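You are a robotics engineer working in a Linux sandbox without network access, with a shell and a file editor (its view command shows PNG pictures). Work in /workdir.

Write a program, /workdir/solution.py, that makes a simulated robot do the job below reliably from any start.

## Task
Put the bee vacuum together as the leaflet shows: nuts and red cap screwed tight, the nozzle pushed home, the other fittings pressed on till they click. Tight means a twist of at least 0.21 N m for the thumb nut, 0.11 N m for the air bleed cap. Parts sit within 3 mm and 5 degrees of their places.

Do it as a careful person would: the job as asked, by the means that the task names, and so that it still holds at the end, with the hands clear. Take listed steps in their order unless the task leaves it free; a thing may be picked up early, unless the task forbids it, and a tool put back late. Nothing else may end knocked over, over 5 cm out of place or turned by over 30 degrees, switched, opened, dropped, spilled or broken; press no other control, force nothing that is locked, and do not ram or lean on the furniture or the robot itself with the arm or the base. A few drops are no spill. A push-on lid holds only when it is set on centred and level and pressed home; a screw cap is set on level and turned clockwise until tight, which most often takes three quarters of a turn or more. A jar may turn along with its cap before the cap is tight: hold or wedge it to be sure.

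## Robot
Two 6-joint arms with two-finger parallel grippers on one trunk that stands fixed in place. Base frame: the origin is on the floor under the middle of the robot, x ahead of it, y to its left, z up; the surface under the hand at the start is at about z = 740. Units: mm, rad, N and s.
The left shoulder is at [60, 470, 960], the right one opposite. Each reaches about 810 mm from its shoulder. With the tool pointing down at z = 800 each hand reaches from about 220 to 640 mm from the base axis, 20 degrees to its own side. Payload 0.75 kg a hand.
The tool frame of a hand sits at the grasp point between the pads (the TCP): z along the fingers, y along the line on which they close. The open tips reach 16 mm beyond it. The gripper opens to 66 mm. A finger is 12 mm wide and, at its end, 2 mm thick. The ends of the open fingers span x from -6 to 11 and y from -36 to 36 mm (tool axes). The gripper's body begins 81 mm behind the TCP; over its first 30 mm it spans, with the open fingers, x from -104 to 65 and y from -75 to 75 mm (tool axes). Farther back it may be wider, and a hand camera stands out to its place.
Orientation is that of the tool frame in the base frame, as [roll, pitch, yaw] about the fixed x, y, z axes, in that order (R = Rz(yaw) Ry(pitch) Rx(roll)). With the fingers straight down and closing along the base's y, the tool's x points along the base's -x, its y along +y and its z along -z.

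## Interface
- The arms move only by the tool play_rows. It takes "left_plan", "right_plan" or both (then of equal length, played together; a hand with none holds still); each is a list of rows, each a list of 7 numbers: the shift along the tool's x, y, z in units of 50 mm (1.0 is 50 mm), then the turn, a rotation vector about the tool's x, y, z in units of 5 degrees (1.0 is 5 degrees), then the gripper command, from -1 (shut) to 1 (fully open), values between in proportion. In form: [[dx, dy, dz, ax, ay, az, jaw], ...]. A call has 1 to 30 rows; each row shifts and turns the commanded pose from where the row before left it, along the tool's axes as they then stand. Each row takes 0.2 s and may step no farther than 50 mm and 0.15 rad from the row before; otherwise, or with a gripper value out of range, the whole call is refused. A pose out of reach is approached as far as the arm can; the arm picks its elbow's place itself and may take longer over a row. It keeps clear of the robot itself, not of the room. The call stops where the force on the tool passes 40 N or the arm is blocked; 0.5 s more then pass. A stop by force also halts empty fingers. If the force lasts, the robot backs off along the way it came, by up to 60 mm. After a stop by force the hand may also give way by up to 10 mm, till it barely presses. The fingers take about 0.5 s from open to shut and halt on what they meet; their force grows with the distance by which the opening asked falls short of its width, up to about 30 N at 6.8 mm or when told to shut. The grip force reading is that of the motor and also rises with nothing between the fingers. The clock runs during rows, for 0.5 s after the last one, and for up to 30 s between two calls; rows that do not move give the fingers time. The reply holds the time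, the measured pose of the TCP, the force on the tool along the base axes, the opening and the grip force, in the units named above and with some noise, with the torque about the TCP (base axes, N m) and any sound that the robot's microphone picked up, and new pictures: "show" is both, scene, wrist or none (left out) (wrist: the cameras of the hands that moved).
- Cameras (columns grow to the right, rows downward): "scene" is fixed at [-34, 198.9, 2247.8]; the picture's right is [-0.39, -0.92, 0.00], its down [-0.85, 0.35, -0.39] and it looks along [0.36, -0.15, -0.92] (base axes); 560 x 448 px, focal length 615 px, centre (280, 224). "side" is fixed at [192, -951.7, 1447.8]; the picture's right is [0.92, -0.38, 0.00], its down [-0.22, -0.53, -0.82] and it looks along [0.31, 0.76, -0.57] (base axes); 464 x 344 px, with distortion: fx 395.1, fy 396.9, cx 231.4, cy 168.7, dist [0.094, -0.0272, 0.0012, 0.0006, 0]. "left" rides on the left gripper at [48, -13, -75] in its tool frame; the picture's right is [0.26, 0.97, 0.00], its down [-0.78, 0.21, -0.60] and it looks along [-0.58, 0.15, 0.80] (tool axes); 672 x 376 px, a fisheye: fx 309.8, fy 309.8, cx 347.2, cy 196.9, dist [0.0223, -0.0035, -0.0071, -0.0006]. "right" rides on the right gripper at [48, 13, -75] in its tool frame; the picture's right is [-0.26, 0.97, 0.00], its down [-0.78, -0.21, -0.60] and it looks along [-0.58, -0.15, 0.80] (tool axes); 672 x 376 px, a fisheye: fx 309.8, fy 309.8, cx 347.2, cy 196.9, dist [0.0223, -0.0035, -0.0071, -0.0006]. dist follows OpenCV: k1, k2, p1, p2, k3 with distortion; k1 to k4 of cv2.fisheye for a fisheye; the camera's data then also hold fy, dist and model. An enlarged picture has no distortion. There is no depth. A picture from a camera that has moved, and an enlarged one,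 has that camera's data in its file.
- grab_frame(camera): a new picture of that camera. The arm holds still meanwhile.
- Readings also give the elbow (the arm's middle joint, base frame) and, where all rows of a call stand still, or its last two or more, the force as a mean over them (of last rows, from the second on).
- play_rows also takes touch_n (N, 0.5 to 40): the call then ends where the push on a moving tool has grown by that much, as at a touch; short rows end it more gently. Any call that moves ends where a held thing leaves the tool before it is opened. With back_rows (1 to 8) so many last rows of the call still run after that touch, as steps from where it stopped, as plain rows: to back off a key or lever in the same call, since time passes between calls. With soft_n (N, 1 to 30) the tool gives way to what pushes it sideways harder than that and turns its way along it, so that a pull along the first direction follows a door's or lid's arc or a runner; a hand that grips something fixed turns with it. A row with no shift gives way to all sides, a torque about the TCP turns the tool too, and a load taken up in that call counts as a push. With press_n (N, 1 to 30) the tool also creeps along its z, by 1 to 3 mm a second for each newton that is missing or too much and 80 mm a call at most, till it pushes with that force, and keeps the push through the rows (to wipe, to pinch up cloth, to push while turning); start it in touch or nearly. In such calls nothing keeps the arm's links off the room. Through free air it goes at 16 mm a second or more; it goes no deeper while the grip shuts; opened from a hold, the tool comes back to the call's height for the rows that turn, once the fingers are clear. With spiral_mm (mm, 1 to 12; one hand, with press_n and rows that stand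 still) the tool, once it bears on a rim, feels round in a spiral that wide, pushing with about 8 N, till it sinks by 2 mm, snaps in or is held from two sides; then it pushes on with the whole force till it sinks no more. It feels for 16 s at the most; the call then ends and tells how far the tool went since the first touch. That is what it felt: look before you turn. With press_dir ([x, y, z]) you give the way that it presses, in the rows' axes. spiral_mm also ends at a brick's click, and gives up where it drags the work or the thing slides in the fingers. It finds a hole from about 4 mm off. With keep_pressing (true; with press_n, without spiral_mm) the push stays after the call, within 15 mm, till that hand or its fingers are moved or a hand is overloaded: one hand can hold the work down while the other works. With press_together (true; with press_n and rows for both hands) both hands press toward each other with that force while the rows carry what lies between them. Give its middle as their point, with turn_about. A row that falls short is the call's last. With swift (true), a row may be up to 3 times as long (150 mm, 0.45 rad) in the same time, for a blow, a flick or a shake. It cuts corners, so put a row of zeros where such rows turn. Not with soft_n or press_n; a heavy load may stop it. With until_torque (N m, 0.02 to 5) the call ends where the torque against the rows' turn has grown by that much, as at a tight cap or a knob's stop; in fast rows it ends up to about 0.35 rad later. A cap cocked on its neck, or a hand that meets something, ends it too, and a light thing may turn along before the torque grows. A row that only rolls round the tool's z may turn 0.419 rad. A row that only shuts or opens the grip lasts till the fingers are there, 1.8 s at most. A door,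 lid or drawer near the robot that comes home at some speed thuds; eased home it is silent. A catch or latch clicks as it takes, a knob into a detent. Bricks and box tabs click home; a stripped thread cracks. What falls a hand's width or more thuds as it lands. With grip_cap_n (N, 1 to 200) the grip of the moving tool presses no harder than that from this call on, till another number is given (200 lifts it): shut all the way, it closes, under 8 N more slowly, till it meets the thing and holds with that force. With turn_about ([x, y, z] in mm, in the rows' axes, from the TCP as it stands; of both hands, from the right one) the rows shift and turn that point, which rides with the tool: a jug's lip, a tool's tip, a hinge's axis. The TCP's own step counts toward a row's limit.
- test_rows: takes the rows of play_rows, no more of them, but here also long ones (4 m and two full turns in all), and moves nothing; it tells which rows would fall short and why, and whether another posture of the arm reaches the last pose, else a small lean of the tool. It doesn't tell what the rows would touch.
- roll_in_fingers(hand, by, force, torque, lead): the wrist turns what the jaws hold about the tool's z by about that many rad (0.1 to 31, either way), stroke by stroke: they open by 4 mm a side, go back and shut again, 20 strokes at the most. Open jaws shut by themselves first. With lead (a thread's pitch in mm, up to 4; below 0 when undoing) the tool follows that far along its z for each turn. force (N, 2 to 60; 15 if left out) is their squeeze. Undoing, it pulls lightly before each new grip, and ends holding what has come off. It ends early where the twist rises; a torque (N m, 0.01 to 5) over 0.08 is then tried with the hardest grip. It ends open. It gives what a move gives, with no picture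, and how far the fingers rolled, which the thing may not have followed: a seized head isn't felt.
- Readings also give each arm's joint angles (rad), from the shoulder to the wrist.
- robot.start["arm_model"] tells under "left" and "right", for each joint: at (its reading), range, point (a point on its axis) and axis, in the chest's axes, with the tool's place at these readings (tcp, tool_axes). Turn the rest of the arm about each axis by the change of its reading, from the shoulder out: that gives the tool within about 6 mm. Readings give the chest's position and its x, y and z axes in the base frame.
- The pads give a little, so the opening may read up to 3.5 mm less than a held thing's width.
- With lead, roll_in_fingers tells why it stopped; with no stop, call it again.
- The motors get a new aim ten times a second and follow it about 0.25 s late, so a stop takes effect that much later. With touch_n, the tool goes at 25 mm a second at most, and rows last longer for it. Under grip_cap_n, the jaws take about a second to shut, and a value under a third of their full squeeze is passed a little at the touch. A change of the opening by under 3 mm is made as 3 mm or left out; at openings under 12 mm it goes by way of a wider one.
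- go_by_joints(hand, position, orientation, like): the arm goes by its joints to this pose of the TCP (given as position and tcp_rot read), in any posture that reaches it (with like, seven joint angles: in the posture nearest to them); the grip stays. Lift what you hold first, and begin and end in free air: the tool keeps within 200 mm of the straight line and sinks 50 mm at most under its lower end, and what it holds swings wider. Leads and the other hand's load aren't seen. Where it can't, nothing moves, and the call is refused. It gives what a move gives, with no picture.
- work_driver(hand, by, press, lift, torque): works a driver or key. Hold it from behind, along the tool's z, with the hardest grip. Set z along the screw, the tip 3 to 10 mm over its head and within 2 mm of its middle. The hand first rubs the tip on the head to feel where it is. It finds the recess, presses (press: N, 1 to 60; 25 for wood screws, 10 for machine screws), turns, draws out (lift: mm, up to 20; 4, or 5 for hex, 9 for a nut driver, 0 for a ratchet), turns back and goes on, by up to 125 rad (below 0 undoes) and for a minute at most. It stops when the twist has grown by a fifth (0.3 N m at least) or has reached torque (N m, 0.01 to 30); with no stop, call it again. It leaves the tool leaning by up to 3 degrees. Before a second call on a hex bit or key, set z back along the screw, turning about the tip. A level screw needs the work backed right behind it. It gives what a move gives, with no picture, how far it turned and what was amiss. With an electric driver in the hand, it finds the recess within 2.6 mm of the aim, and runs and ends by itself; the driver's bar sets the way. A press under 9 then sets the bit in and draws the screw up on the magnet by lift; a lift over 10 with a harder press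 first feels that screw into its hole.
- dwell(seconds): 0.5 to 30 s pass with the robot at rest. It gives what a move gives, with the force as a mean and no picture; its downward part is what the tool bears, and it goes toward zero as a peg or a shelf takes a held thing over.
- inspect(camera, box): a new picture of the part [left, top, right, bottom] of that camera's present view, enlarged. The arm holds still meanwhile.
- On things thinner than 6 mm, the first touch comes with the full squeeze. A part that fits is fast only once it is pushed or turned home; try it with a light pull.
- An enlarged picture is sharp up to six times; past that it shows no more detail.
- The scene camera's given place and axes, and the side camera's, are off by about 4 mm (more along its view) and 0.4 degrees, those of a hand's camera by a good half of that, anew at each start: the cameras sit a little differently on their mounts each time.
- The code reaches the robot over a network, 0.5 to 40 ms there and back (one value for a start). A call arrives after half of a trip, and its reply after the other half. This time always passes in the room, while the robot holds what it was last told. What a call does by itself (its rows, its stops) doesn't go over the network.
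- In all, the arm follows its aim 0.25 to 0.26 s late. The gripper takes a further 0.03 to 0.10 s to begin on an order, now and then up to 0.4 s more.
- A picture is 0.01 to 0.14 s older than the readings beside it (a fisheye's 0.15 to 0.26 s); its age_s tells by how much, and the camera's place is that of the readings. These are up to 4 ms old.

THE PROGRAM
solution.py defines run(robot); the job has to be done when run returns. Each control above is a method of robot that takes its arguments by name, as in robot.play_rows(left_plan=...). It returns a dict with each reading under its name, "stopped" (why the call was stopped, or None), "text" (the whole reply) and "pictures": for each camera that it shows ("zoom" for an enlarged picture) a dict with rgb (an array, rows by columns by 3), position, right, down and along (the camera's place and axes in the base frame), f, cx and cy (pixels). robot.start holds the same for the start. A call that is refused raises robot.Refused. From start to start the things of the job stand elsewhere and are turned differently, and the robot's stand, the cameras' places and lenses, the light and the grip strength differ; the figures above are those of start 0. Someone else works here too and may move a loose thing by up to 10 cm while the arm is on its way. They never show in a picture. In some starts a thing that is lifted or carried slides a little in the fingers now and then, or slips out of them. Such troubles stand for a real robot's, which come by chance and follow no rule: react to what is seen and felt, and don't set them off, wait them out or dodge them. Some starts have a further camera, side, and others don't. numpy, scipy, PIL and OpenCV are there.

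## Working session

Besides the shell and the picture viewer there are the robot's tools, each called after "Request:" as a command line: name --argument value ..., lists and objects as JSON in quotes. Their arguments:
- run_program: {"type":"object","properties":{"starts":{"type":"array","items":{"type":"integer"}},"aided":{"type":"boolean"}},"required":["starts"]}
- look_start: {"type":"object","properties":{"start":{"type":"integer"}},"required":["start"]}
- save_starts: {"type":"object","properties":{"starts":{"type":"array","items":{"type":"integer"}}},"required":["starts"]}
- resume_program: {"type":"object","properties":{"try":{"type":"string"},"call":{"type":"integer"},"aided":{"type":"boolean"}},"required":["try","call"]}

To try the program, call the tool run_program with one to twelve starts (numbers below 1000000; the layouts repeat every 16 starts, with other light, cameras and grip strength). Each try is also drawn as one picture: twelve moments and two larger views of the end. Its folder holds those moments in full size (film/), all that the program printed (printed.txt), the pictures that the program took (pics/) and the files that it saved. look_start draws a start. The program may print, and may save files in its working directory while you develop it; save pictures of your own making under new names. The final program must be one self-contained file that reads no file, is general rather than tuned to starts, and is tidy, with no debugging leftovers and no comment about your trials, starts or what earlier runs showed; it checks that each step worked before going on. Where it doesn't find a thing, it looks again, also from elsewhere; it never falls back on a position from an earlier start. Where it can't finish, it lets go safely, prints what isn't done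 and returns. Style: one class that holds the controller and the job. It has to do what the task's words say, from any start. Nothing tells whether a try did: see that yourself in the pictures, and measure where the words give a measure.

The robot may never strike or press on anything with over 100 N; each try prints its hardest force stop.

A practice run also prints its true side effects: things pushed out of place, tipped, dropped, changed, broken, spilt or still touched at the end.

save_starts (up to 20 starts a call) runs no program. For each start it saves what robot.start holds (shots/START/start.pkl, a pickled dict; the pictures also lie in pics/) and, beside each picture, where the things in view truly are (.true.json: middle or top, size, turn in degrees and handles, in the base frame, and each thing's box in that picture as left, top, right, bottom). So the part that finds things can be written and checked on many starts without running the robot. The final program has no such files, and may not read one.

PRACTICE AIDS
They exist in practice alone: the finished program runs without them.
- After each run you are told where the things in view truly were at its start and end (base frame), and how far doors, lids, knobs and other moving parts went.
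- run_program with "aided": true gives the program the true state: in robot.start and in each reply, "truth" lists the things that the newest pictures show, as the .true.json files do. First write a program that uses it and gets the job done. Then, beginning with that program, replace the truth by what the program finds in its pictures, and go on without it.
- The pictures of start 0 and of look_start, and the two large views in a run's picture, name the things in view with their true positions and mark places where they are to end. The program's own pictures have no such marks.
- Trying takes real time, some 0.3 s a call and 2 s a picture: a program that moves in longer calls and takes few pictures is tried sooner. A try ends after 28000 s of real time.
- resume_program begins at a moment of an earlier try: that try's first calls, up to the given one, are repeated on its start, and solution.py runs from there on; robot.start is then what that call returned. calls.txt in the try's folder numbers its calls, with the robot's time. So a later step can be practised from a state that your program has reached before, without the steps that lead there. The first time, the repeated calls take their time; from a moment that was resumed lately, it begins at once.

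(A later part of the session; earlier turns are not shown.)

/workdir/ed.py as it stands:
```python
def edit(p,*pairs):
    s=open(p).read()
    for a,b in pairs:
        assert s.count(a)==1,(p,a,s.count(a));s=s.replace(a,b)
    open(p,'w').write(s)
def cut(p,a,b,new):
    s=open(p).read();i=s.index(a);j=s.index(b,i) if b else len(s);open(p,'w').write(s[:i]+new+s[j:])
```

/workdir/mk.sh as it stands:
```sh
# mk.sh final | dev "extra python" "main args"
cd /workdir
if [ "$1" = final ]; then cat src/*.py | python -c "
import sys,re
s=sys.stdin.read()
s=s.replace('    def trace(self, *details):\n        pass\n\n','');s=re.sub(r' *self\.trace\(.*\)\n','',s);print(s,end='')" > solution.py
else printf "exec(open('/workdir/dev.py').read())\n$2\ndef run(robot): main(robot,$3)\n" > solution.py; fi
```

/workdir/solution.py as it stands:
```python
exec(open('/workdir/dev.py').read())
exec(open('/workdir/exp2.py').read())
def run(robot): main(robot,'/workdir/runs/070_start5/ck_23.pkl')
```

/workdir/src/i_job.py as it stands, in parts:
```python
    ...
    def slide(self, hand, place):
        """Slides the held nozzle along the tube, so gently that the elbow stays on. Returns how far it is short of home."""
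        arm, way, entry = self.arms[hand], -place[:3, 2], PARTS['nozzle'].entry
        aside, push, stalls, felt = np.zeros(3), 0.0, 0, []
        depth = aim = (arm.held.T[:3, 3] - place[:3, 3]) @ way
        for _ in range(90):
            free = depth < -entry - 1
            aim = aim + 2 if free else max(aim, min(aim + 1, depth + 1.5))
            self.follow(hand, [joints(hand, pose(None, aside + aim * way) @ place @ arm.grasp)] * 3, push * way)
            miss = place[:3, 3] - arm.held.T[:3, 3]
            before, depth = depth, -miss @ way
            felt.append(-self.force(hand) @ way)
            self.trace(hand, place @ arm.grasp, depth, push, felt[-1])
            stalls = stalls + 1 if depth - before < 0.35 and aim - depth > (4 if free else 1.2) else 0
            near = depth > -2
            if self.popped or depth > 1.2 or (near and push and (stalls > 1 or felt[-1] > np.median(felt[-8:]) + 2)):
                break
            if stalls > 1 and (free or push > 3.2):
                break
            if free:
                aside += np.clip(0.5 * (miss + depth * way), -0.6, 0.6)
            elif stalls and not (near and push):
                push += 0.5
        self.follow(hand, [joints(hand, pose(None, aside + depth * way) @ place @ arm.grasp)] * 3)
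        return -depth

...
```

```bash
cd /workdir && cat src/g_handling.py src/h_screwing.py
```

```text
    # ------------------------------------------------------------ planning grasps

    def merit(self, hand, T, opening, obstacles, lift, way=(0, 0, 1)):
        """How well the hand works at pose T and up to lift from it along a way; under 0 it can't."""
        poses, room = (T, pose(None, lift * np.array(way)) @ T, T @ at(z=-45)), 25.0
        for P in poses:
            room = min(room, hand_room(hand, P, opening, obstacles))
            if room < 4:
                return room
        return 4 + (room - 3) * np.exp(-0.5 * max(strain(hand, P) for P in poses))

    def taking(self, hand, thing, grasp, origin):
        """The best merit for taking the thing from an origin, and the pose alike to it that has this merit."""
        opening, obstacles = opening_for(thing.kind, grasp), self.obstacles(thing)
        return max(((self.merit(hand, T @ grasp, opening, obstacles, 25), T) for T in alike(thing.kind, origin)), key=FIRST)

    def putting(self, hand, thing, grasp, place, lift):
        """The same for putting it in a place, along its own axis unless it lies."""
        opening, obstacles = width_for(thing.kind, grasp) + 3, self.obstacles(thing)
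        way = place[:3, 2] if thing.kind == 'nozzle' else (0, 0, 1)
        return max(((self.merit(hand, T @ grasp, opening, obstacles, lift, way), T) for T in alike(thing.kind, place)), key=FIRST)

    def plan(self, thing, place, tilts, hands=HANDS, lift=20, origin=None):
        """The hand, grasp and poses by which the thing best gets to a place, from where it is or from an origin; or None."""
        plans = []
        for hand in hands:
            for grasp, awkwardness in grasps(hand, thing.kind, tilts):
                take, start = self.taking(hand, thing, grasp, thing.T if origin is None else origin)
                put, end = self.putting(hand, thing, grasp, place, lift) if take >= LEAST_MERIT else (0, None)
                if put >= LEAST_MERIT:
                    plans.append(Record(hand=hand, grasp=grasp, start=start, end=end,
                                        merit=np.log((take - 4) * (put - 4)) - 0.03 * awkwardness))
        return max(plans, key=lambda plan: plan.merit, default=None)

    def givers(self, thing):
        """The hands that can take the thing in some way."""
        return [hand for hand in HANDS
                if any(self.taking(hand, thing, grasp, thing.T)[0] >= LEAST_MERIT for grasp, _ in grasps(hand, thing.kind, None))]

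    def takers(self, thing, place):
        """The hands that can fit the thing in its place."""
        spec = PARTS[thing.kind]
        return [hand for hand in HANDS if any(self.putting(hand, thing, grasp, place, spec.lift)[0] >= LEAST_MERIT
                                              for grasp, _ in grasps(hand, thing.kind, spec.tilts))]

    # ------------------------------------------------------------ taking and placing

    def expect(self, hand, thing, within, yaw=None):
        thing.lost = not self.look_at(hand, thing, within, yaw)
        if thing.lost:
            raise RuntimeError(f'the {thing.kind} is not where it was seen')

    def approach(self, hand, thing, grasp, opening):
        """Brings the open fingers round a thing, looking twice on the way."""
        clear = free_of(SHAPES[thing.kind], grasp, opening)
        self.take_turn(hand)
        self.arms[hand].opening = opening
        self.travel(hand, thing.T @ grasp @ at(z=-clear - 45))
        self.expect(hand, thing, 25)
        if self.merit(hand, thing.T @ grasp, opening, self.obstacles(thing), 20) < 1:
            raise RuntimeError(f'the {thing.kind} cannot be taken as planned')
        self.glide(hand, thing.T @ grasp @ at(z=-clear))
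        self.expect(hand, thing, 6)
        self.settle(hand, thing.T @ grasp @ at(z=-clear), 1.5, 2.5)
        self.glide(hand, thing.T @ grasp, 12)
        if self.settle(hand, thing.T @ grasp, 0.9, 0.9) > 3:
            raise RuntimeError(f'the fingers do not get round the {thing.kind}')

    def lay_hold(self, hand, thing, grasp):
        arm, width = self.arms[hand], width_for(thing.kind, grasp)
        self.approach(hand, thing, grasp, opening_for(thing.kind, grasp))
        self.grip(hand, 0)
        if not width - 6 < self.width(hand) < width + 5:
            raise RuntimeError(f'the fingers shut to {self.width(hand)} mm on the {thing.kind}')
        arm.held, arm.grasp, arm.source = thing, inv(thing.T) @ self.tool(hand), thing.T
        arm.grasp = pose(None, (grasp[:3, 3] - arm.grasp[:3, 3]) @ grasp[:3, 1] * grasp[:3, 1]) @ arm.grasp

    def take(self, hand, thing, grasp):
        self.lay_hold(hand, thing, grasp)
        self.glide(hand, raised(self.goal(hand), 25), 10)
        self.check_hold(hand)

    def check_hold(self, hand, view=None):
        """Sees how the held thing sits in the fingers."""
        arm = self.arms[hand]
        thing, shape = arm.held, SHAPES[arm.held.kind]
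        thing.T = self.tool(hand) @ inv(arm.grasp)
        view = view or self.look(hand, self.points_of(thing), 6)
        T = view.tool @ inv(arm.grasp)
        doubt = (2, 2, 2, 0.05, 0.05, 0.05)
        found = best_fit(view, shape, T, doubt, [view.fingers])
        if found.share < 0.85:
            pinch = view.tool @ PINCH
            slides = [pinch @ step((x, 0, z, 0, swing, 0)) @ inv(pinch) @ T for x in span(6, 1) for z in span(6, 1)
                      for swing in span(14, 2) * DEG]
            slides += [T @ at(yaw=twist) for twist in span(18, 2) * DEG if not PARTS[thing.kind].round]
            slid = best_fit(view, shape, search(view, shape, T, np.array(slides), [view.fingers])[0], doubt, [view.fingers])
            found = slid if slid.share > found.share + 0.05 else found
        if found.share < GOOD_SHARE:
            raise RuntimeError(f'the {thing.kind} is not seen in the fingers')
        arm.grasp, thing.T = inv(found.T) @ view.tool, found.T

    def let_go(self, hand, rise=40):
        """Opens the fingers as far as there is room for, and draws them back."""
        arm = self.arms[hand]
        thing, T, width = arm.held, self.tool(hand), self.width(hand)
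        obstacles = self.obstacles()
        arm.held = None
        self.grip(hand, next((min(66, width + more) for more in (18, 14, 10, 7)
                              if hand_room(hand, T, width + more, obstacles) > 6), min(66, width + 5)))
        self.glide(hand, self.goal(hand) @ at(z=-rise), 14)

    def line_up(self, hand, base, seat, before):
        """Holds the part so far before its seat, by what the hand's camera sees of it and of the base.

        Returns the part's pose at the seat."""
        arm = self.arms[hand]
        seen = PARTS[arm.held.kind].wide or base.kind == 'board'  # these were sighted beforehand
        for _ in range(3):
            self.check_hold(hand)
            seen |= self.look_at(hand, base, 5)
            if not seen:
                raise RuntimeError(f'the {base.kind} is not where it was seen')
            place = base.seen @ inv(base.seat) @ seat
            T = place @ at(z=before) @ arm.grasp
            far = norm(self.tool(hand)[:3, 3] - T[:3, 3])
            if far > 2:
                self.glide(hand, T, 8)
            if far < 12:
                break
        self.settle(hand, T, 0.5, 1.5, inv(arm.grasp)[:3, 3], place[:3, :3])
        return place

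    def carry_to(self, hand, base, seat, lift, hover=0.0):
        """Brings the held part to lift before a seat, provided that the hand has room there as it holds the part."""
        arm, place = self.arms[hand], base.T @ inv(base.seat) @ seat
        self.travel(hand, place @ at(z=lift) @ arm.grasp)
        self.check_hold(hand)
        if hand_room(hand, place @ at(z=hover) @ arm.grasp, self.width(hand), self.obstacles()) < -2:
            raise RuntimeError(f'the {arm.held.kind} has slid too far in the fingers')

    def insert(self, hand, base, seat, entry, force):
        """Brings the held part into a seat, feeling round where it lands on the rim. Returns how far it stays short."""
        arm = self.arms[hand]
        for aside in FEELING_ROUND:
            place = self.line_up(hand, base, seat @ at(*aside), entry + 3)
            short = self.press(hand, place @ arm.grasp, force, -place[:3, 2], entry)
            if short < entry - 2.5:
                return short
            self.glide(hand, place @ at(z=entry + 8) @ arm.grasp, 8)
        raise RuntimeError(f'the {arm.held.kind} does not enter its seat')

    def measure(self, hand, thing, base):
        """Sees a part that has been put on, together with its base. Returns its pose on the can, or None."""
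        self.look_at(hand, base, 5)
        found = self.find_in(self.look(hand, self.points_of(thing), 8), thing, 5, 0 if PARTS[thing.kind].round else 0.1,
                             (5, 5, 5, 0.1, 0.1, 0.1))
        if found.share < GOOD_SHARE:
            return None
        thing.T = found.T
        return base.seat @ inv(base.seen) @ found.T

    def sight(self, hand, base, T):
        """Looks at a base with the empty hand from where it will bring a part that hides it."""
        self.take_turn(hand)
        self.arms[hand].opening = 66
        self.travel(hand, T)
        self.expect(hand, base, 20)

    def deck(self):
        """The part by which the can is seen and moved."""
        plate = self.thing('plate')
        return plate if plate.built else self.thing('can')

    # ------------------------------------------------------------ shifting parts on the table

    def lane(self, width, room):
        """The part of the table over which the can slides to its site, with so much room round that."""
        circles = [circle(radius, 0, T)[1][0] for radius, T in ((width, self.thing('can').T), (room, SITE))]
        return hull_of(np.vstack(circles))

    def set_down(self, hand, end):
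        """Stands the held thing at this pose on the table, or the elbow on the peg."""
        arm = self.arms[hand]
        thing = arm.held
        if thing.kind == 'elbow' and lean_of(end) < 0.2:
            board = self.thing('board')
            seat = PEG @ at(yaw=yaw_of(inv(board.T) @ end))
            self.carry_to(hand, board, seat, 38)
            self.insert(hand, board, seat, 16, 3)
            end = end @ LEAN_ON_PEG if not lean_of(end) else end
        else:
            self.travel(hand, raised(end @ arm.grasp, 20))
            with suppress(RuntimeError):
                self.check_hold(hand)
            self.press(hand, end @ arm.grasp, 2)
        self.let_go(hand, 50)
        thing.T = pose(end[:3, :3], (*thing.T[:2, 3], end[2, 3]))

    def free_spots(self, thing, giver, taker, off_lane=False):
        """Places on the table where there is room for the thing and both hands may reach it, the likeliest first."""
        radius = disc_of(SHAPES[thing.kind], ORIGIN)[2] * (2 if thing.kind == 'elbow' else 1)
        low, high = self.table + ((radius + 15,), (-radius - 15,))
        spots = np.mgrid[low[0]:min(high[0], 720):15, low[1]:high[1]:15].reshape(2, -1).T
        taken = [hull_of(self.points_of(other)) for other in self.things if other is not thing]
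        room = np.min([outside(hull, spots) for hull in taken + [self.lane(110, 145)] * off_lane], axis=0) - radius
        spots, room = spots[room > 12], room[room > 12]
        away = {hand: np.linalg.norm(spots - shoulder(hand)[:2], axis=1) for hand in HANDS}
        cost = (np.maximum(abs(away[taker] - 450) - 70, 0) + 0.6 * np.maximum(away[giver] - 560, 0) - np.minimum(room, 60)
                + 0.1 * np.linalg.norm(spots - thing.T[:2, 3], axis=1))
        chosen = []
        for spot in spots[np.argsort(cost)]:
            if len(chosen) < 12 and all(norm(spot - other) > 50 for other in chosen):
                chosen.append(spot)
        return chosen

    def stands(self, thing, giver, taker, off_lane=False):
        """Poses at which the thing can stand while a hand takes it anew."""
        if thing.kind == 'elbow':
            return [upright(self.thing('board').T @ PEG @ at(yaw=turn * DEG)) for turn in range(0, 360, 20)]
        if thing.kind == 'nozzle':
            return [self.thing('board').T @ CRADLE]
        return [at(x, y, TABLE, yaw_of(thing.T) + turn * DEG) for x, y in self.free_spots(thing, giver, taker, off_lane)
                for turn in ((0, 45, 90, 135) if thing.kind == 'battery' else (0,))]

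    def staging(self, thing, place, off_lane=False):
        """A plan that brings the thing to a spot from which it can be put in its place."""
        spec, options = PARTS[thing.kind], []
        for giver, taker in product(self.givers(thing), self.takers(thing, place)):
            enough = len(options) + (3 if spec.round else 8)
            for spot in self.stands(thing, giver, taker, off_lane):
                left = spot @ (LEAN_ON_PEG if thing.kind == 'elbow' else ORIGIN)
                second = len(options) < enough and self.plan(thing, place, spec.tilts, [taker], spec.lift, left)
                first = second and self.plan(thing, spot, None, [giver], 38 if thing.kind == 'elbow' else 20)
                if first:
                    options.append((first.merit + second.merit, first))
        return max(options, key=FIRST, default=(0, None))[1]

    def easing(self, thing):
        """A plan that brings the thing at least to where it is easier to take: the elbow with its bend towards the arm."""
        for hand in self.givers(thing):
            choices = [self.stands(thing, hand, hand)]
            for x, y in self.free_spots(thing, hand, hand)[:4] if thing.kind == 'elbow' else ():
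                wanted = np.arctan2(*(shoulder(hand)[:2] - (x, y))[::-1]) - np.arctan2(thing.T[1, 2], thing.T[0, 2])
                choices.append([pose(rot(z=wanted + turn) @ thing.T[:3, :3], (x, y, thing.T[2, 3])) for turn in (0, 0.5, -0.5)])
            for ends in choices:
                plans = [plan for end in ends[:18] if (plan := self.plan(thing, end, None, [hand], 38))]
                if plans:
                    return max(plans, key=lambda plan: plan.merit)
        return None

    def shift(self, thing, plan):
        if thing.kind == 'elbow' and lean_of(plan.end) < 0.2:
            board = self.thing('board')
            self.sight(plan.hand, board, board.T @ pose(down(), (20, 0, 120)))
        thing.T = plan.start
        self.take(plan.hand, thing, plan.grasp)
        self.set_down(plan.hand, plan.end)

    def fetch(self, thing, seat):
        """Takes a thing so that it can be put in its seat, if need be by way of another spot.

        Returns the hand and the seat, turned as suits that hand."""
        spec, can = PARTS[thing.kind], self.thing('can')
        for _ in range(5):
            place = can.T @ seat @ at(z=spec.hover)
            plan = self.plan(thing, place, spec.tilts, HANDS, spec.lift)
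            if plan:
                if spec.wide:
                    self.sight(plan.hand, self.deck(), raised(plan.end @ plan.grasp, 70))
                thing.T = plan.start
                self.take(plan.hand, thing, plan.grasp)
                _, end = self.putting(plan.hand, thing, self.arms[plan.hand].grasp, can.T @ seat @ at(z=spec.hover), spec.lift)
                return plan.hand, inv(can.T) @ end @ at(z=-spec.hover)
            plan = self.staging(thing, place)
            if not plan and self.deck() is can and not self.at_site():
                self.bring_can()
            elif plan := plan or self.easing(thing):
                self.shift(thing, plan)
            else:
                break
        raise RuntimeError(f'no hand can bring the {thing.kind} to its place')

    # ------------------------------------------------------------ moving the can

    def can_path(self, target):
        start = self.thing('can').T
        shift, turn = (target[:3, 3] - start[:3, 3]) * (1, 1, 0), wrap(yaw_of(target) - yaw_of(start))
        count = 2 + int(max(norm(shift), 100 * abs(turn)) / 15)
        return [pose(None, s * shift) @ start @ at(yaw=s * turn) for s in np.linspace(0, 1, count)]

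    def at_site(self):
        way = gap(self.thing('can').T, SITE)
        return norm(way[:2]) < 9 and abs(way[5]) < 7 * DEG

    def bring_can(self):
        """Clears the way and slides the can to its site."""
        for thing in self.things:
            if thing.built or thing.kind in FIXTURES or self.at_site():
                continue
            in_lane = outside(self.lane(88, 115), self.points_of(thing)[::3]).min() < 0
            if in_lane or norm(thing.T[:2, 3] - SITE[:2, 3]) < 170:
                seat = LUGS[0] @ PLATE_TOP if thing.kind == 'nut' else PARTS[thing.kind].seat
                plan = self.staging(thing, SITE @ seat @ at(z=PARTS[thing.kind].hover), off_lane=True)
                if plan:
                    self.shift(thing, plan)
                elif in_lane:
                    raise RuntimeError(f'the {thing.kind} is in the way of the can')
        self.move_can()

    def move_can(self):
        """Slides the can over the table, in as many pulls as it takes."""
        can = self.thing('can')
        for _ in range(8):
            if self.at_site():
                return
            path, options = self.can_path(SITE), []
            obstacles = self.obstacles(*[thing for thing in self.things if thing.built])
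            for hand in HANDS:
                for grasp in LUG_GRASPS:
                    merits, last = [], joints(hand, can.T @ grasp)
                    for T in path:
                        merit, q = self.merit(hand, T @ grasp, 46, obstacles, 40), joints(hand, T @ grasp)
                        if merit < 6 or abs(q - last).max() > 1:
                            break
                        merits.append(merit)
                        last = q
                    if len(merits) > 1:
                        options.append((len(merits) + min(merits) / 30 - grasp[2, 2], len(merits), hand, grasp))
            if not options:
                break
            _, count, hand, grasp = max(options, key=FIRST)
            self.approach(hand, can, grasp, 46)
            self.grip(hand, 0)
            grasp, poses = inv(can.T) @ raised(self.goal(hand), 3), self.can_path(path[count - 1])
            self.haul(hand, [joints(hand, between(A, B, s) @ grasp) for A, B in zip(poses, poses[1:]) for s in (0.5, 1)])
            self.move_thing(can, upright(self.tool(hand) @ inv(grasp), can.T[2, 3]))
            self.let_go(hand, 90)
            self.expect(hand, can, 30, 0.4)
        raise RuntimeError('the can could not be brought to its place')

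    # ------------------------------------------------------------ threads

    def twist(self, hand):
        """The torque with which the hand turns clockwise, seen from above."""
        return self.reading[hand + '_wrist_torque'][2]

    def wound_back(self, hand, T, start=-STROKE / 2):
        """Tool pose T, rolled to where a stroke begins."""
        return T @ at(yaw=start - joints(hand, T)[5])

    def find_stud(self, hand, seat):
        """Looks past the held nut at its stud, which has play in the plate's hole. Returns the seat on that stud."""
        plate, shape = self.thing('plate'), SHAPES['stud']
        self.travel(hand, self.thing('can').T @ seat @ at(z=36) @ self.arms[hand].grasp @ at(-17))
        self.expect(hand, plate, 10)
        T = plate.seen @ inv(plate.seat) @ seat
        view = self.look(hand, apply(T, shape.points), 6)
        found = best_fit(view, shape, search(view, shape, T, around(T, 2, 0.2))[0], (1, 1, 0.15, 0.005, 0.005, 0.01))
        return seat @ at(*gap(T, found.T)[:2]) if found.share > GOOD_SHARE else seat

    def start_thread(self, hand, middle):
        """Sets the held part on its thread and turns it till it withstands a light pull."""
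        arm, can, plate = self.arms[hand], self.thing('can'), self.thing('plate')
        thing = arm.held
        entry = PARTS[thing.kind].entry
        for aside in FEELING_ROUND[:7]:
            seat = upright(inv(can.T) @ self.wound_back(hand, can.T @ middle @ arm.grasp) @ inv(arm.grasp))
            seat = at(*middle[:3, 3], yaw_of(seat))
            seat = (self.find_stud(hand, seat) if thing.kind == 'nut' else seat) @ at(*np.multiply(aside, 0.5))
            self.carry_to(hand, plate, seat, entry + 20)
            if norm(inv(arm.grasp)[:2, 3]) > 2.5 or arm.grasp[2, 2] > -np.cos(4 * DEG):
                raise RuntimeError(f'the {thing.kind} sits askew in the fingers')
            self.press(hand, self.line_up(hand, plate, seat, entry + 3) @ arm.grasp, 3, keep=True)
            self.roll(hand, STROKE, 0.2, until_torque=SEATING_TWIST + 0.05)
            low = self.tool(hand)
            self.glide(hand, raised(low, 7), 3)
            self.check_hold(hand)
            self.look_at(hand, plate, 8, lean=0.05)
            place = inv(plate.seen @ inv(plate.seat) @ seat) @ thing.T
            self.trace(place)
            if place[2, 3] < entry + 1:
                self.glide(hand, low, 3)
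                arm.held = None
                self.build_in(thing, seat)
                self.grip(hand, PARTS[thing.kind].width + 16)
                return
            self.glide(hand, raised(low, 25), 10)
            self.roll(hand, -STROKE)
        raise RuntimeError(f'the {thing.kind} does not take on its thread')

    def reach_over(self, thing):
        """Brings open fingers round a part that is on its thread. Returns the hand."""
        spec, obstacles = PARTS[thing.kind], self.obstacles(thing)

        def around_it(hand, height):
            return self.wound_back(hand, pose(down(), apply(thing.T, (0, 0, spec.pinch + height))) @ at(z=-10))

        hand = max(HANDS, key=lambda hand: hand_room(hand, around_it(hand, 26), spec.width + 18, obstacles))
        self.take_turn(hand)
        self.arms[hand].opening = spec.width + 18
        self.travel(hand, around_it(hand, 26))
        self.expect(hand, self.thing('plate'), 10)
        self.look_at(hand, thing, 8)
        self.settle(hand, around_it(hand, 26), 2, 3)
        self.glide(hand, around_it(hand, 2), 10)
        return hand

    def regrip(self, hand, thing, start, forth=0.3):
        """Rolls the open fingers back and shuts them on a part that is on its thread, so far forth of the wrist's axis."""
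        spec, middle = PARTS[thing.kind], at(forth, 0, 10)
        self.roll(hand, start - self.angles(hand)[5])
        if not self.look_at(hand, thing, 6) or norm((thing.T - self.tool(hand) @ middle)[:2, 3]) > 7:
            raise RuntimeError(f'the {thing.kind} is not seen between the fingers')
        T = self.wound_back(hand, pose(down(), apply(thing.T, (0, 0, spec.pinch))), start) @ inv(middle)
        self.follow(hand, [joints(hand, T)] * 2)
        if self.settle(hand, T, 0.6, 1.2, middle[:3, 3]) > 2.5:
            raise RuntimeError(f'the fingers do not get round the {thing.kind}')
        self.grip(hand, 0)
        if abs(self.width(hand) - spec.width + 1.5) > 3:
            raise RuntimeError(f'the fingers shut to {self.width(hand)} mm on the {thing.kind}')

    def ungrip(self, hand, thing):
        thing.T = pose(thing.T[:3, :3], apply(self.tool(hand), (0, 0, 10 + PARTS[thing.kind].pinch)))
        self.grip(hand, PARTS[thing.kind].width + 16)

    def stroke(self, hand, thing):
        """Turns a part on by one stroke of the wrist. Tells whether it met a stop."""
        self.regrip(hand, thing, -STROKE / 2)
        stopped = self.roll(hand, STROKE, 0.25, until_torque=SEATING_TWIST)
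        self.ungrip(hand, thing)
        return stopped

    def twist_up(self, hand, thing):
        """Turns a seated part by small steps until the wrist feels well over the twist asked for. Tells whether it did.

        The pads lie across the arm's stiff direction, so that the part is not pushed out between them."""
        wanted = PARTS[thing.kind].tight + WRIST_FRICTION + TWIST_MARGIN
        self.regrip(hand, thing, -2.0, 1.5)
        while self.twist(hand) < wanted and self.angles(hand)[5] < -0.3:
            if self.roll(hand, np.clip(wanted - self.twist(hand), 0.06, 0.2), 0.05):
                break
            self.trace(hand)
        tight = self.twist(hand) >= wanted and not self.reading['stopped']
        self.roll(hand, -0.7 * np.clip(self.twist(hand), 0, wanted))
        self.ungrip(hand, thing)
        return tight

    def tighten(self, hand, thing):
        for _ in range(12):
            if (thing.fast or self.stroke(hand, thing)) and self.twist_up(hand, thing):
                thing.fast = True
                return
            thing.fast = False
        raise RuntimeError(f'the {thing.kind} does not get tight')
```

```bash
cd /workdir && cat src/e_parts.py src/d_space.py src/a_geometry.py
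```

```text
# ---------------------------------------------------------------- what is known of each part

STROKE = 5.5  # of the wrist when it turns a nut
WRIST_FRICTION = 0.08  # N m
SEATING_TWIST = 0.12  # N m, at which a part counts as run down
TWIST_MARGIN = 0.06  # N m
GENTLE = 7.0  # N, the most that a part is pushed with before it has entered its seat
TRIES = 5  # of each step
LEAST_MERIT = 4.5
SURE_SHARE = 0.72
GOOD_SHARE = 0.5  # of a model's edges must be found in a picture
PINCH = at(3, 0, 10)  # the point between the pads at which things are taken
ANY_TILT = (0, 12, 24, 34, 44, 56, 68)
FEELING_ROUND = ((0, 0), (0, 0), (1.3, 0), (-1.3, 0), (0, 1.3), (0, -1.3), (2.6, 0), (-2.6, 0), (0, 2.6), (0, -2.6))


def part(pinch, width, seat, entry, force, tilts=(0, 12, 24), round=True, wall=0.0, wide=False, lift=0.0, hover=0.0,
         thumb=None, tight=0.0):
    """pinch, width: the height at which it is taken, and its width there; wall: its radius, if it is taken by the wall;
    seat: its place on the can; entry: how far before that it first meets the rest; lift: from how far it has to come;
    hover: how far above the seat the fingers run out of room; force: what presses it home; tilts: of the hand that fits it;
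    wide: it hides the can from the hand that holds it; tight: the twist asked for, if it is screwed on;
    thumb: where, and how far open, the fingertips can press it till it clicks, if it does."""
    return Record(pinch=pinch, width=width, seat=seat, entry=entry, force=force, tilts=tilts, round=round, wall=wall,
                  wide=wide, lift=lift or entry + 22, hover=hover, thumb=thumb, tight=tight)


SITE = at(372, 126, TABLE, -60 * DEG)  # where the left hand reaches all threads from above, and the right one the inlet
PLATE_TOP = at(z=129)
NOZZLE_SEAT = ELBOW_TUBE @ at(z=50, yaw=np.pi / 2)
STEEP = (0, 12, 24, 34)
PARTS = {
    'can': part(108, 22, ORIGIN, 0, 0, round=False),
    'board': part(0, 0, ORIGIN, 0, 0, round=False),
    'leaflet': part(0, 0, ORIGIN, 0, 0, round=False),
    'tin': part(0, 0, ORIGIN, 0, 0),
    'cage': part(93, 2, at(z=6), 14, 4, wall=49, wide=True, lift=140),
    'cage top': part(17, 30, at(z=100), 6, 26, thumb=((0, 0, 9), 44)),
    'ring': part(9, 8, at(z=115), 6, 3, wall=79.5, wide=True, hover=7),
    'plate': part(16, 28, at(z=123), 14, 8, STEEP, round=False, wide=True),
    'nut': part(11, 27.4, PLATE_TOP, 9, 3, (0,), tight=0.21),
    'cap': part(11, 28.6, PLATE_TOP @ BLEED_NECK, 12, 3, (0,), tight=0.11),
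    'filter': part(16.5, 39, PLATE_TOP @ MOTOR_SEAT, 9, 12),
    'motor': part(50, 54, PLATE_TOP @ MOTOR_SEAT, 20, 30, STEEP, thumb=((0, 0, 75), 14)),
    'battery': part(38, 30, PLATE_TOP @ BATTERY_BAY, 13, 28, STEEP, round=False, thumb=((0, 0, 49), 14)),
    'muffler': part(14, 45, PLATE_TOP @ MOTOR_SEAT @ at(z=65), 12, 28, STEEP, thumb=((0, 0, 26), 14)),
    'elbow': part(33, 28, PLATE_TOP, 20, 28, (32, 40, 48, 56), round=False, wide=True, thumb=((0, -5, 62), 14)),
    'nozzle': part(33, 34, PLATE_TOP @ NOZZLE_SEAT, 25, 2, (0, 7, 14, 21)),
}
FIXTURES = ('board', 'leaflet', 'tin')
LUG_GRASPS = [lug @ pose(down(heading * DEG, tilt * DEG), (3, 0, 110)) @ inv(PINCH)
              for lug in LUGS for heading, tilt in ((0, 0), (180, 0), (180, 25), (180, 50))]
TUBE_GRASPS = [pose(rot(y=roll * DEG) @ down(side * np.pi / 2, side * pitch * DEG), (0, -25, 55)) @ inv(PINCH) @ at(z=-2)
               for roll in (0, -25, 25, -75, 75, -99, 99) for pitch in (15, 0, -15, -30, -45, -60) for side in (1, -1)]


def grasps(hand, kind, tilts):
    """Tool poses, in a part's axes, that take it with the fingers leaning by one of the tilts, each with its awkwardness.

    Without tilts: all that will do for shifting it, also those that are askew or short of its middle."""
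    spec, result = PARTS[kind], []
    if kind == 'elbow' and not tilts:
        return [(grasp, 0) for grasp in TUBE_GRASPS]
    ways = product(tilts, [0], [0]) if tilts else product(ANY_TILT, (0, -15, 15) if kind == 'battery' else [0], (0, 7, 13))
    for tilt, askew, short in ways:
        lean = tilt * DEG
        if short and (tilt < 40 or spec.width < 30 or kind == 'nozzle'):
            continue
        if kind == 'elbow':  # by its upright leg, with the hand over the tube, it can be pressed on in one go
            poses = [pose(down(-np.pi / 2, -lean), (0, -1, spec.pinch))]
        elif kind == 'nozzle':
            poses = [pose(CRADLE[:3, :3].T @ down(0, lean), (0, 0, spec.pinch))]
        else:
            point = (-short, -SIDE[hand] * spec.wall, spec.pinch - 6 + 6 * np.cos(lean) + 5.5 * np.sin(lean))
            headings = [0] if spec.round else (0, 90) if kind == 'battery' else range(0, 360, 15)
            poses = [at(yaw=(heading + askew) * DEG) @ pose(down(0, lean), point) for heading in headings]
        pinch = at(0.5, 0, 10) if spec.tight and not tilt else PINCH
        result += [(T @ inv(pinch), tilt + 6 * abs(askew) + 5 * short) for T in poses]
    return result


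def alike(kind, T):
    """The poses in which a part looks and fits as at pose T."""
    turns = {'nozzle': (0, -12, 12, -24, 24), 'battery': (0, 180)}.get(kind, range(0, 360, 15 if PARTS[kind].round else 360))
    return [T @ at(yaw=turn * DEG) for turn in turns]


def width_for(kind, grasp):
    return 46 if kind == 'battery' and abs(grasp[1, 1]) > 0.7 else PARTS[kind].width


def opening_for(kind, grasp):
    return min(66, width_for(kind, grasp) + (12 if kind in ('elbow', 'nozzle') else 22))


# ---------------------------------------------------------------- room for the hand

HAND_BODY = np.array(
    [(x, y, z) for x in (-35, 0, 35) for y in (-75, -38, 0, 38, 75) for z in (-81, -111)]
    + [(x, y, z) for x, z in ((-60, -105), (-100, -100), (-110, -140)) for y in (-25, 25)]
    + [(x, y, z) for x in (42, 65) for y in (-24, 0, 24) for z in (-68, -90)]
    + [(40 * np.cos(a), 40 * np.sin(a), z) for a in np.arange(6) * 60 * DEG for z in (-160, -215)], float)


def distance_to(shape, points):
    """Distance of each point from the shape's bodies, negative inside."""
    result = np.full(len(points), 1e3)
    for outer, inner, z0, z1, frame in shape.tubes:
        x, y, z = apply(frame, points).T
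        r = np.hypot(x, y)
        aside = np.maximum(r - outer, inner - r if inner else -1e3)
        along = np.maximum(z0 - z, z - z1)
        result = np.minimum(result, np.where((aside > 0) & (along > 0), np.hypot(aside, along), np.maximum(aside, along)))
    for normals, limits in shape.solids:
        result = np.minimum(result, (points @ normals.T - limits).max(1))
    return result


def clearance(points, obstacles):
    """Distance of each point from the nearest of the obstacles, as far as it is under about 40 mm."""
    result = np.full(len(points), 40.0)
    for shape, T in obstacles:
        local = apply(inv(T), points)
        near = np.all((local > shape.low - 40) & (local < shape.high + 40), axis=1)
        if near.any():
            result[near] = np.minimum(result[near], distance_to(shape, local[near]))
    return result


def disc_of(shape, T):
    """Middle and radius of a disc on the table that covers the shape."""
    (x, y), radius = cv2.minEnclosingCircle(apply(T, shape.points)[:, :2].astype(np.float32))
    return x, y, radius


def hull_of(points):
    return cv2.convexHull(np.float32(points)[:, :2].copy())


def outside(hull, points):
    """How far outside a polygon on the table each of the points lies."""
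    return np.array([-cv2.pointPolygonTest(hull, (float(p[0]), float(p[1])), True) for p in points])


def hand_room(hand, T, opening, obstacles):
    """How much room the hand has at this pose, in mm; under 0 it touches something or is out of reach."""
    q = joints(hand, T)
    if room_in_joints(q) < 0.02:
        return -100.0
    fingers = apply(T, [p for back in (0, 8, 18, 30, 45, 65) for p in finger_corners(opening, back)])
    body = apply(T, HAND_BODY)
    room = clearance(np.r_[fingers, body], obstacles)
    return min(3 * room[:len(fingers)].min(), room[len(fingers):].min(), body[:, 2].min() - TABLE,
               5 * (fingers[:, 2].min() - TABLE), 10 + 200 * room_in_joints(q),
               2 * (FULL_REACH - norm(apply(T, (0, 0, -WRIST_TO_TCP)) - shoulder(hand))))


def free_of(shape, grasp, opening):
    """How far the tool has to go back from a grasp until its tips are clear of the shape."""
    tips = [(x, y, 16) for x in (-2, 9) for y in np.linspace(-opening / 2, opening / 2, 15)]
    return 8 + max((back for back in range(0, 60, 2) if distance_to(shape, apply(grasp @ at(z=-back), tips)).min() < 2), default=10)


def strain(hand, T):
    """How far the wrist is twisted from its easy posture."""
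    q = joints(hand, T)
    return abs(q[3]) + 0.5 * abs(q[5]) + 3 * max(0.0, 0.6 - q[4]) + 5 * max(0.0, 0.75 - q[2])


def between(A, B, share):
    return A @ step(share * gap(A, B))


def eased(length, pace):
    """Shares of a way of this length, row by row, with a gentle start and end."""
    count = max(1, int(np.ceil(1.4 * length / pace + min(2.0, length / 5))))
    t = np.arange(1, count + 1) / count
    return t - 0.4 * np.sin(2 * np.pi * t) / (2 * np.pi) if count > 2 else t


def in_rows(hand, q, aims):
    """These joint angles, with as many put between them as the limits of a row ask for."""
    result = []
    for aim in aims:
        way = gap(forward(hand, q), forward(hand, aim))
        count = int(max(norm(way[:3]) / 45, norm(way[3:]) / 0.135, abs(aim - q).max() / 0.17)) + 1
        result += [q + (aim - q) * k / count for k in range(1, count + 1)]
        q = aim
    return result


def climb(hand, T, height):
    """Joint angles that lead from pose T up to a height, drawing the hand in where the arm would be stretched."""
    path, rise = [joints(hand, T)], height - T[2, 3]
    for share in eased(abs(rise), 35) if abs(rise) > 1 else []:
        P = raised(T, share * rise)
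        wrist = P[:3, 3] - WRIST_TO_TCP * P[:3, 2] - shoulder(hand)
        reach = max(EASY_REACH, norm(T[:3, 3] - WRIST_TO_TCP * T[:3, 2] - shoulder(hand)) - 0.1 * abs(share * rise))
        excess = max(0.0, 1 - np.sqrt(max(reach ** 2 - wrist[2] ** 2, 1e4)) / norm(wrist[:2]))
        path.append(joints(hand, at(*(-excess * wrist[:2])) @ P))
    return [np.clip(q, JOINT_LOW, JOINT_HIGH) for q in path]
"""Assembles the bee vacuum with two arms. Lengths are in mm, angles in rad, poses are 4 x 4 matrices."""
import re
from contextlib import suppress
from functools import partial
from itertools import product
from operator import itemgetter
from types import SimpleNamespace as Record

import cv2
import numpy as np
from scipy.optimize import least_squares
from scipy.spatial.transform import Rotation

DEG = np.pi / 180
TABLE = 740.0
HANDS = ('left', 'right')
SIDE = {'left': 1, 'right': -1}
OTHER = {'left': 'right', 'right': 'left'}
FIRST = itemgetter(0)


# ---------------------------------------------------------------- geometry

def pose(rotation=None, position=(0, 0, 0)):
    result = np.eye(4)
    if rotation is not None:
        result[:3, :3] = rotation
    result[:3, 3] = position
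    return result


def inv(T):
    return pose(T[:3, :3].T, -T[:3, :3].T @ T[:3, 3])


def rot(x=0.0, y=0.0, z=0.0):
    return cv2.Rodrigues(np.array([x, y, z], float))[0]


def rotvec(rotation):
    return Rotation.from_matrix(rotation).as_rotvec()


def at(x=0.0, y=0.0, z=0.0, yaw=0.0):
    return pose(rot(z=yaw), (x, y, z))


def step(vector):
    """The pose given by a shift and a rotation vector."""
    return pose(rot(*vector[3:]), vector[:3])


def gap(A, B):
    """Shift and rotation vector that lead from pose A to pose B, in A's axes."""
    return np.r_[A[:3, :3].T @ (B[:3, 3] - A[:3, 3]), rotvec(A[:3, :3].T @ B[:3, :3])]


def apply(T, points):
    return np.asarray(points, float) @ T[:3, :3].T + T[:3, 3]


def norm(vector):
    return float(np.linalg.norm(vector))


def wrap(angle):
    return (angle + np.pi) % (2 * np.pi) - np.pi


def yaw_of(T):
    return np.arctan2(T[1, 0] - T[0, 1], T[0, 0] + T[1, 1])


def lean_of(T):
    return np.arccos(np.clip(T[2, 2], -1, 1))


def raised(T, height):
    return at(z=height) @ T


def upright(T, z=None):
    return at(T[0, 3], T[1, 3], T[2, 3] if z is None else z, yaw_of(T))


def down(heading=0.0, tilt=0.0):
    """Tool axes with the fingers down, the camera looking along heading, the tips leaning that way by tilt."""
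    return rot(z=heading) @ rot(y=np.pi - tilt)


# ---------------------------------------------------------------- the arms

UPPER_ARM = np.array([59.5, 0, 300.0])
FOREARM = 300.0
WRIST_TO_TCP = 199.8
EASY_REACH = 590.0  # from the shoulder to the wrist
FULL_REACH = 604.5
JOINT_LOW = np.array([-3.05, -1.81, 0.33, -1.9, 0.2, -3.05])
JOINT_HIGH = np.array([3.05, 1.22, 3.1, 1.9, 2.19, 3.05])


def shoulder(hand):
    return np.array([60.0, 470.0 * SIDE[hand], 960.0])


def chain(hand, q):
    """Tool pose at the joint angles q, with each joint's axis and a point on it."""
    waist = rot(z=q[0])
    elbow = shoulder(hand) + waist @ rot(y=q[1]) @ UPPER_ARM
    forearm = waist @ rot(y=q[1] + q[2])
    wrist = elbow + FOREARM * forearm[:, 2]
    rolled = forearm @ rot(z=q[3])
    tool = rolled @ rot(y=q[4]) @ rot(z=q[5])
    axes = np.array([waist[:, 2], waist[:, 1], waist[:, 1], forearm[:, 2], rolled[:, 1], tool[:, 2]])
    points = np.array([shoulder(hand), shoulder(hand), elbow, wrist, wrist, wrist])
    return pose(tool, wrist + WRIST_TO_TCP * tool[:, 2]), axes, points


def forward(hand, q):
    return chain(hand, q)[0]


def levers(hand, q, behind=0.0):
    """Shift of a point of the tool's axis per rad of each joint."""
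    T, axes, points = chain(hand, q)
    return np.cross(axes, T[:3, 3] - behind * T[:3, 2] - points)


def joints(hand, T):
    """Joint angles for a tool pose, elbow up; a pose out of reach gives a straight arm."""
    wrist = T[:3, 3] - WRIST_TO_TCP * T[:3, 2] - shoulder(hand)
    upper, offset = norm(UPPER_ARM), np.arctan2(UPPER_ARM[0], UPPER_ARM[2])
    bend = np.arccos(np.clip((wrist @ wrist - upper ** 2 - FOREARM ** 2) / (2 * upper * FOREARM), -1, 1))
    waist = np.arctan2(wrist[1], wrist[0])
    lift = (np.arctan2(np.hypot(*wrist[:2]), wrist[2]) - offset
            - np.arctan2(FOREARM * np.sin(bend), upper + FOREARM * np.cos(bend)))
    R = (rot(z=waist) @ rot(y=lift + bend + offset)).T @ T[:3, :3]
    return np.array([waist, lift, bend + offset, np.arctan2(R[1, 2], R[0, 2]), np.arccos(np.clip(R[2, 2], -1, 1)),
                     np.arctan2(R[2, 1], -R[2, 0])])


def room_in_joints(q):
    return float(np.min(np.minimum(q - JOINT_LOW, JOINT_HIGH - q)))


def play(hand, q):
    """Middle and half width of the band by which each joint stays behind its aim."""
    load = levers(hand, q, 110)[1, 2] / 400
    middle = np.array([0, 0.93 * load, -0.42, 0, 0, 0])
    half = np.array([0.1, 0.65 * abs(load) + 0.01, 0.3, 0.1, 0.12, 0.18])
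    return middle * DEG, half * DEG


GIVE = np.array([0.83, 0.16, 0.2, 0.6, 0.9, 3.0]) * DEG / 1000  # rad per N mm
MOST_CORRECTION = np.array([3, 2, 2, 4, 4, 5]) * DEG  # an arm that needs more is held up by something
```

```bash
cd /workdir && python - <<'E'
from ed import *
edit('src/i_job.py',
("""(near and push and (stalls > 1 or felt[-1] > np.median(felt[-8:]) + 2)):""","""(near and (stalls > 1 or felt[-1] > np.median(felt[-8:]) + 1.2)):"""),
("""            elif stalls and not (near and push):""","""            elif stalls and not near:"""))
E
cat pt.sh; bash mk.sh dev "STRICT=0;VERBOSE=0" "" && cat solution.py && cat src/c_vision.py | head -120
```

```text
cd /workdir; (timeout 550 python plantest.py 0 1 2 3 4 5 6 7 > /tmp/p1.txt 2>&1 &) ; timeout 550 python plantest.py 8 9 10 11 12 13 14 15 > /tmp/p2.txt 2>&1; while pgrep -f plantest.py >/dev/null; do sleep 1; done; cat /tmp/p1.txt /tmp/p2.txt | sed "s/missing:\['leaflet', 'tin'\] //"
exec(open('/workdir/dev.py').read())
STRICT=0;VERBOSE=0
def run(robot): main(robot,)


# ---------------------------------------------------------------- fitting models to pictures

def camera_pose(picture):
    axes = np.c_[picture['right'], picture['down'], picture['along']]
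    return pose(Rotation.from_matrix(axes).as_matrix(), picture['position'])


def make_view(picture, camera):
    """A picture without distortion, taken from the given camera pose."""
    rgb = np.asarray(picture['rgb'])
    return Record(rgb=rgb, image=np.log(cv2.GaussianBlur(rgb.astype(np.float32), (0, 0), 0.8) + 25), f=picture['f'],
                  centre=np.array([picture['cx'], picture['cy']]) - 0.5, camera=camera, ridges={})


def pixels(view, points):
    """Where points, given in the camera's axes, lie in the picture."""
    return view.centre + view.f * points[..., :2] / np.maximum(points[..., 2:], 1)


def in_picture(view, uv, margin=3):
    return np.all((uv > margin) & (uv < np.array(view.image.shape[1::-1]) - 1 - margin), axis=-1)


def outline(shape, eye):
    """Points and directions of a shape's edges as seen from eye, and which of them exist from there."""
    points, tangents = [p for p, _ in shape.edges], [t for _, t in shape.edges]
    exists = [np.ones(len(p), bool) for p in points]
    for r0, z0, r1, z1, frame, count in shape.flanks:
        x, y, z = apply(inv(frame), eye)
        cosine = (r0 + (r1 - r0) / (z1 - z0) * (z - z0)) / max(np.hypot(x, y), 1e-6)
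        for side in (1, -1):
            a = np.arctan2(y, x) + side * np.arccos(np.clip(cosine, -1, 1))
            p, t = line((r0 * np.cos(a), r0 * np.sin(a), z0), (r1 * np.cos(a), r1 * np.sin(a), z1), frame, count)[1]
            points.append(p)
            tangents.append(t)
            exists.append(np.full(count, abs(cosine) < 0.95))
    return np.vstack(points), np.vstack(tangents), np.concatenate(exists)


def hidden_by(shape, points, eye, margin=0.25):
    """Which of the points the shape's bodies hide from eye; all in the shape's axes."""
    hidden = np.zeros(len(points), bool)
    for outer, inner, z0, z1, frame in shape.tubes:
        p = apply(frame, points)
        ray = apply(frame, eye) - p
        rise = np.where(abs(ray[:, 2]) < 1e-6, 1e-6, ray[:, 2])
        a, b = (z0 + margin - p[:, 2]) / rise, (z1 - margin - p[:, 2]) / rise
        enter, leave = np.maximum(np.minimum(a, b), 0), np.minimum(np.maximum(a, b), 1)
        nearest = np.clip(-(p[:, :2] * ray[:, :2]).sum(1) / ((ray[:, :2] ** 2).sum(1) + 1e-9), enter, leave)
        r = [np.hypot(*(p[:, :2] + t[:, None] * ray[:, :2]).T) for t in (enter, leave, nearest)]
        hidden |= (leave > enter) & (r[2] < outer - margin) & (np.maximum(r[0], r[1]) > inner + margin)
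    for normals, limits in shape.solids:
        slope = (eye - points) @ normals.T
        slope = np.where(abs(slope) < 1e-6, 1e-6, slope)
        t = (limits - margin - points @ normals.T) / slope
        hidden |= np.where(slope < 0, t, 0).max(1, initial=0) < np.where(slope > 0, t, 1).min(1, initial=1)
    return hidden


def visible_edges(view, shape, T, blockers=()):
    """The edge points of a shape at pose T that the view shows, with their pixels and normals there."""
    seen = inv(view.camera) @ T
    eye = inv(seen)[:3, 3]
    points, tangents, shown = outline(shape, eye)
    local = apply(seen, points)
    uv = pixels(view, local)
    shown &= (local[:, 2] > 10) & in_picture(view, uv) & ~hidden_by(shape, points, eye)
    for other, place in blockers:
        shown &= ~hidden_by(other, apply(inv(place) @ T, points), apply(inv(place), view.camera[:3, 3]), -0.3)
    along = pixels(view, local + 0.1 * tangents @ seen[:3, :3].T) - uv
    along /= np.linalg.norm(along, axis=1)[:, None] + 1e-9
    return points[shown], uv[shown], np.c_[-along[:, 1], along[:, 0]][shown]


def nearest_edges(view, uv, normals, reach):
    """Signed distance from each pixel to the picture's edge along its normal, and that edge's weight."""
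    steps = np.arange(-int(reach) - 3, int(reach) + 4)
    profile = 0
    for aside in (-2, 0, 2):
        spots = uv[:, None] + steps[:, None] * normals[:, None] + aside * normals[:, None, ::-1] * (1, -1)
        profile = profile + cv2.remap(view.image, spots.astype(np.float32), None, cv2.INTER_LINEAR,
                                      borderMode=cv2.BORDER_REPLICATE) / 3
    slope = np.linalg.norm(profile[:, 2:] - profile[:, :-2], axis=2)
    middle = slope[:, 1:-1]
    peaks = (middle >= slope[:, :-2]) & (middle > slope[:, 2:]) & (middle > 0.045)
    score = peaks * np.sqrt(np.minimum(middle, 0.5)) * np.exp(-0.5 * (steps[2:-2] / (0.6 * reach)) ** 2)
    best, rows = score.argmax(1) + 1, np.arange(len(uv))
    before, top, after = slope[rows, best - 1], slope[rows, best], slope[rows, best + 1]
    shift = np.clip(0.5 * (before - after) / np.minimum(before - 2 * top + after, -1e-6), -0.5, 0.5)
    return steps[1:-1][best] + shift, np.where(score.max(1) > 0, np.minimum(top / 0.15, 1), 0)


def ridge_maps(view, blur):
    """Edge strength of the half-size picture for eight directions, spread over so many of its pixels."""
    if blur not in view.ridges:
        if blur:
            maps = [cv2.GaussianBlur(cv2.dilate(m, np.ones((blur, blur))), (0, 0), 0.5 + blur / 2) for m in ridge_maps(view, 0)]
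        else:
            small = cv2.resize(view.image, None, fx=0.5, fy=0.5, interpolation=cv2.INTER_AREA)
            gx, gy = cv2.Sobel(small, -1, 1, 0) / 4, cv2.Sobel(small, -1, 0, 1) / 4
            xx, xy, yy = (gx * gx).sum(2), (gx * gy).sum(2), (gy * gy).sum(2)
            strength = np.sqrt(xx + yy) + 1e-6
            maps = [np.minimum(strength / 0.35, 1) * ((xx * c * c + 2 * xy * c * s + yy * s * s) / strength ** 2) ** 4
                    for c, s in zip(np.cos(np.arange(8) * np.pi / 8), np.sin(np.arange(8) * np.pi / 8))]
        view.ridges[blur] = np.array(maps, np.float32)
    return view.ridges[blur]


def shifts(xs, ys, zs=(0,), yaws=(0,)):
    """All combinations of these shifts and turns about z, as poses."""
    x, y, z, yaw = np.array(np.meshgrid(xs, ys, zs, yaws), float).reshape(4, -1)
    result = np.tile(np.eye(4), (len(x), 1, 1))
    result[:, :3, 3] = np.c_[x, y, z]
    result[:, 0, 0] = result[:, 1, 1] = np.cos(yaw)
    result[:, 1, 0], result[:, 0, 1] = np.sin(yaw), -np.sin(yaw)
    return result
```

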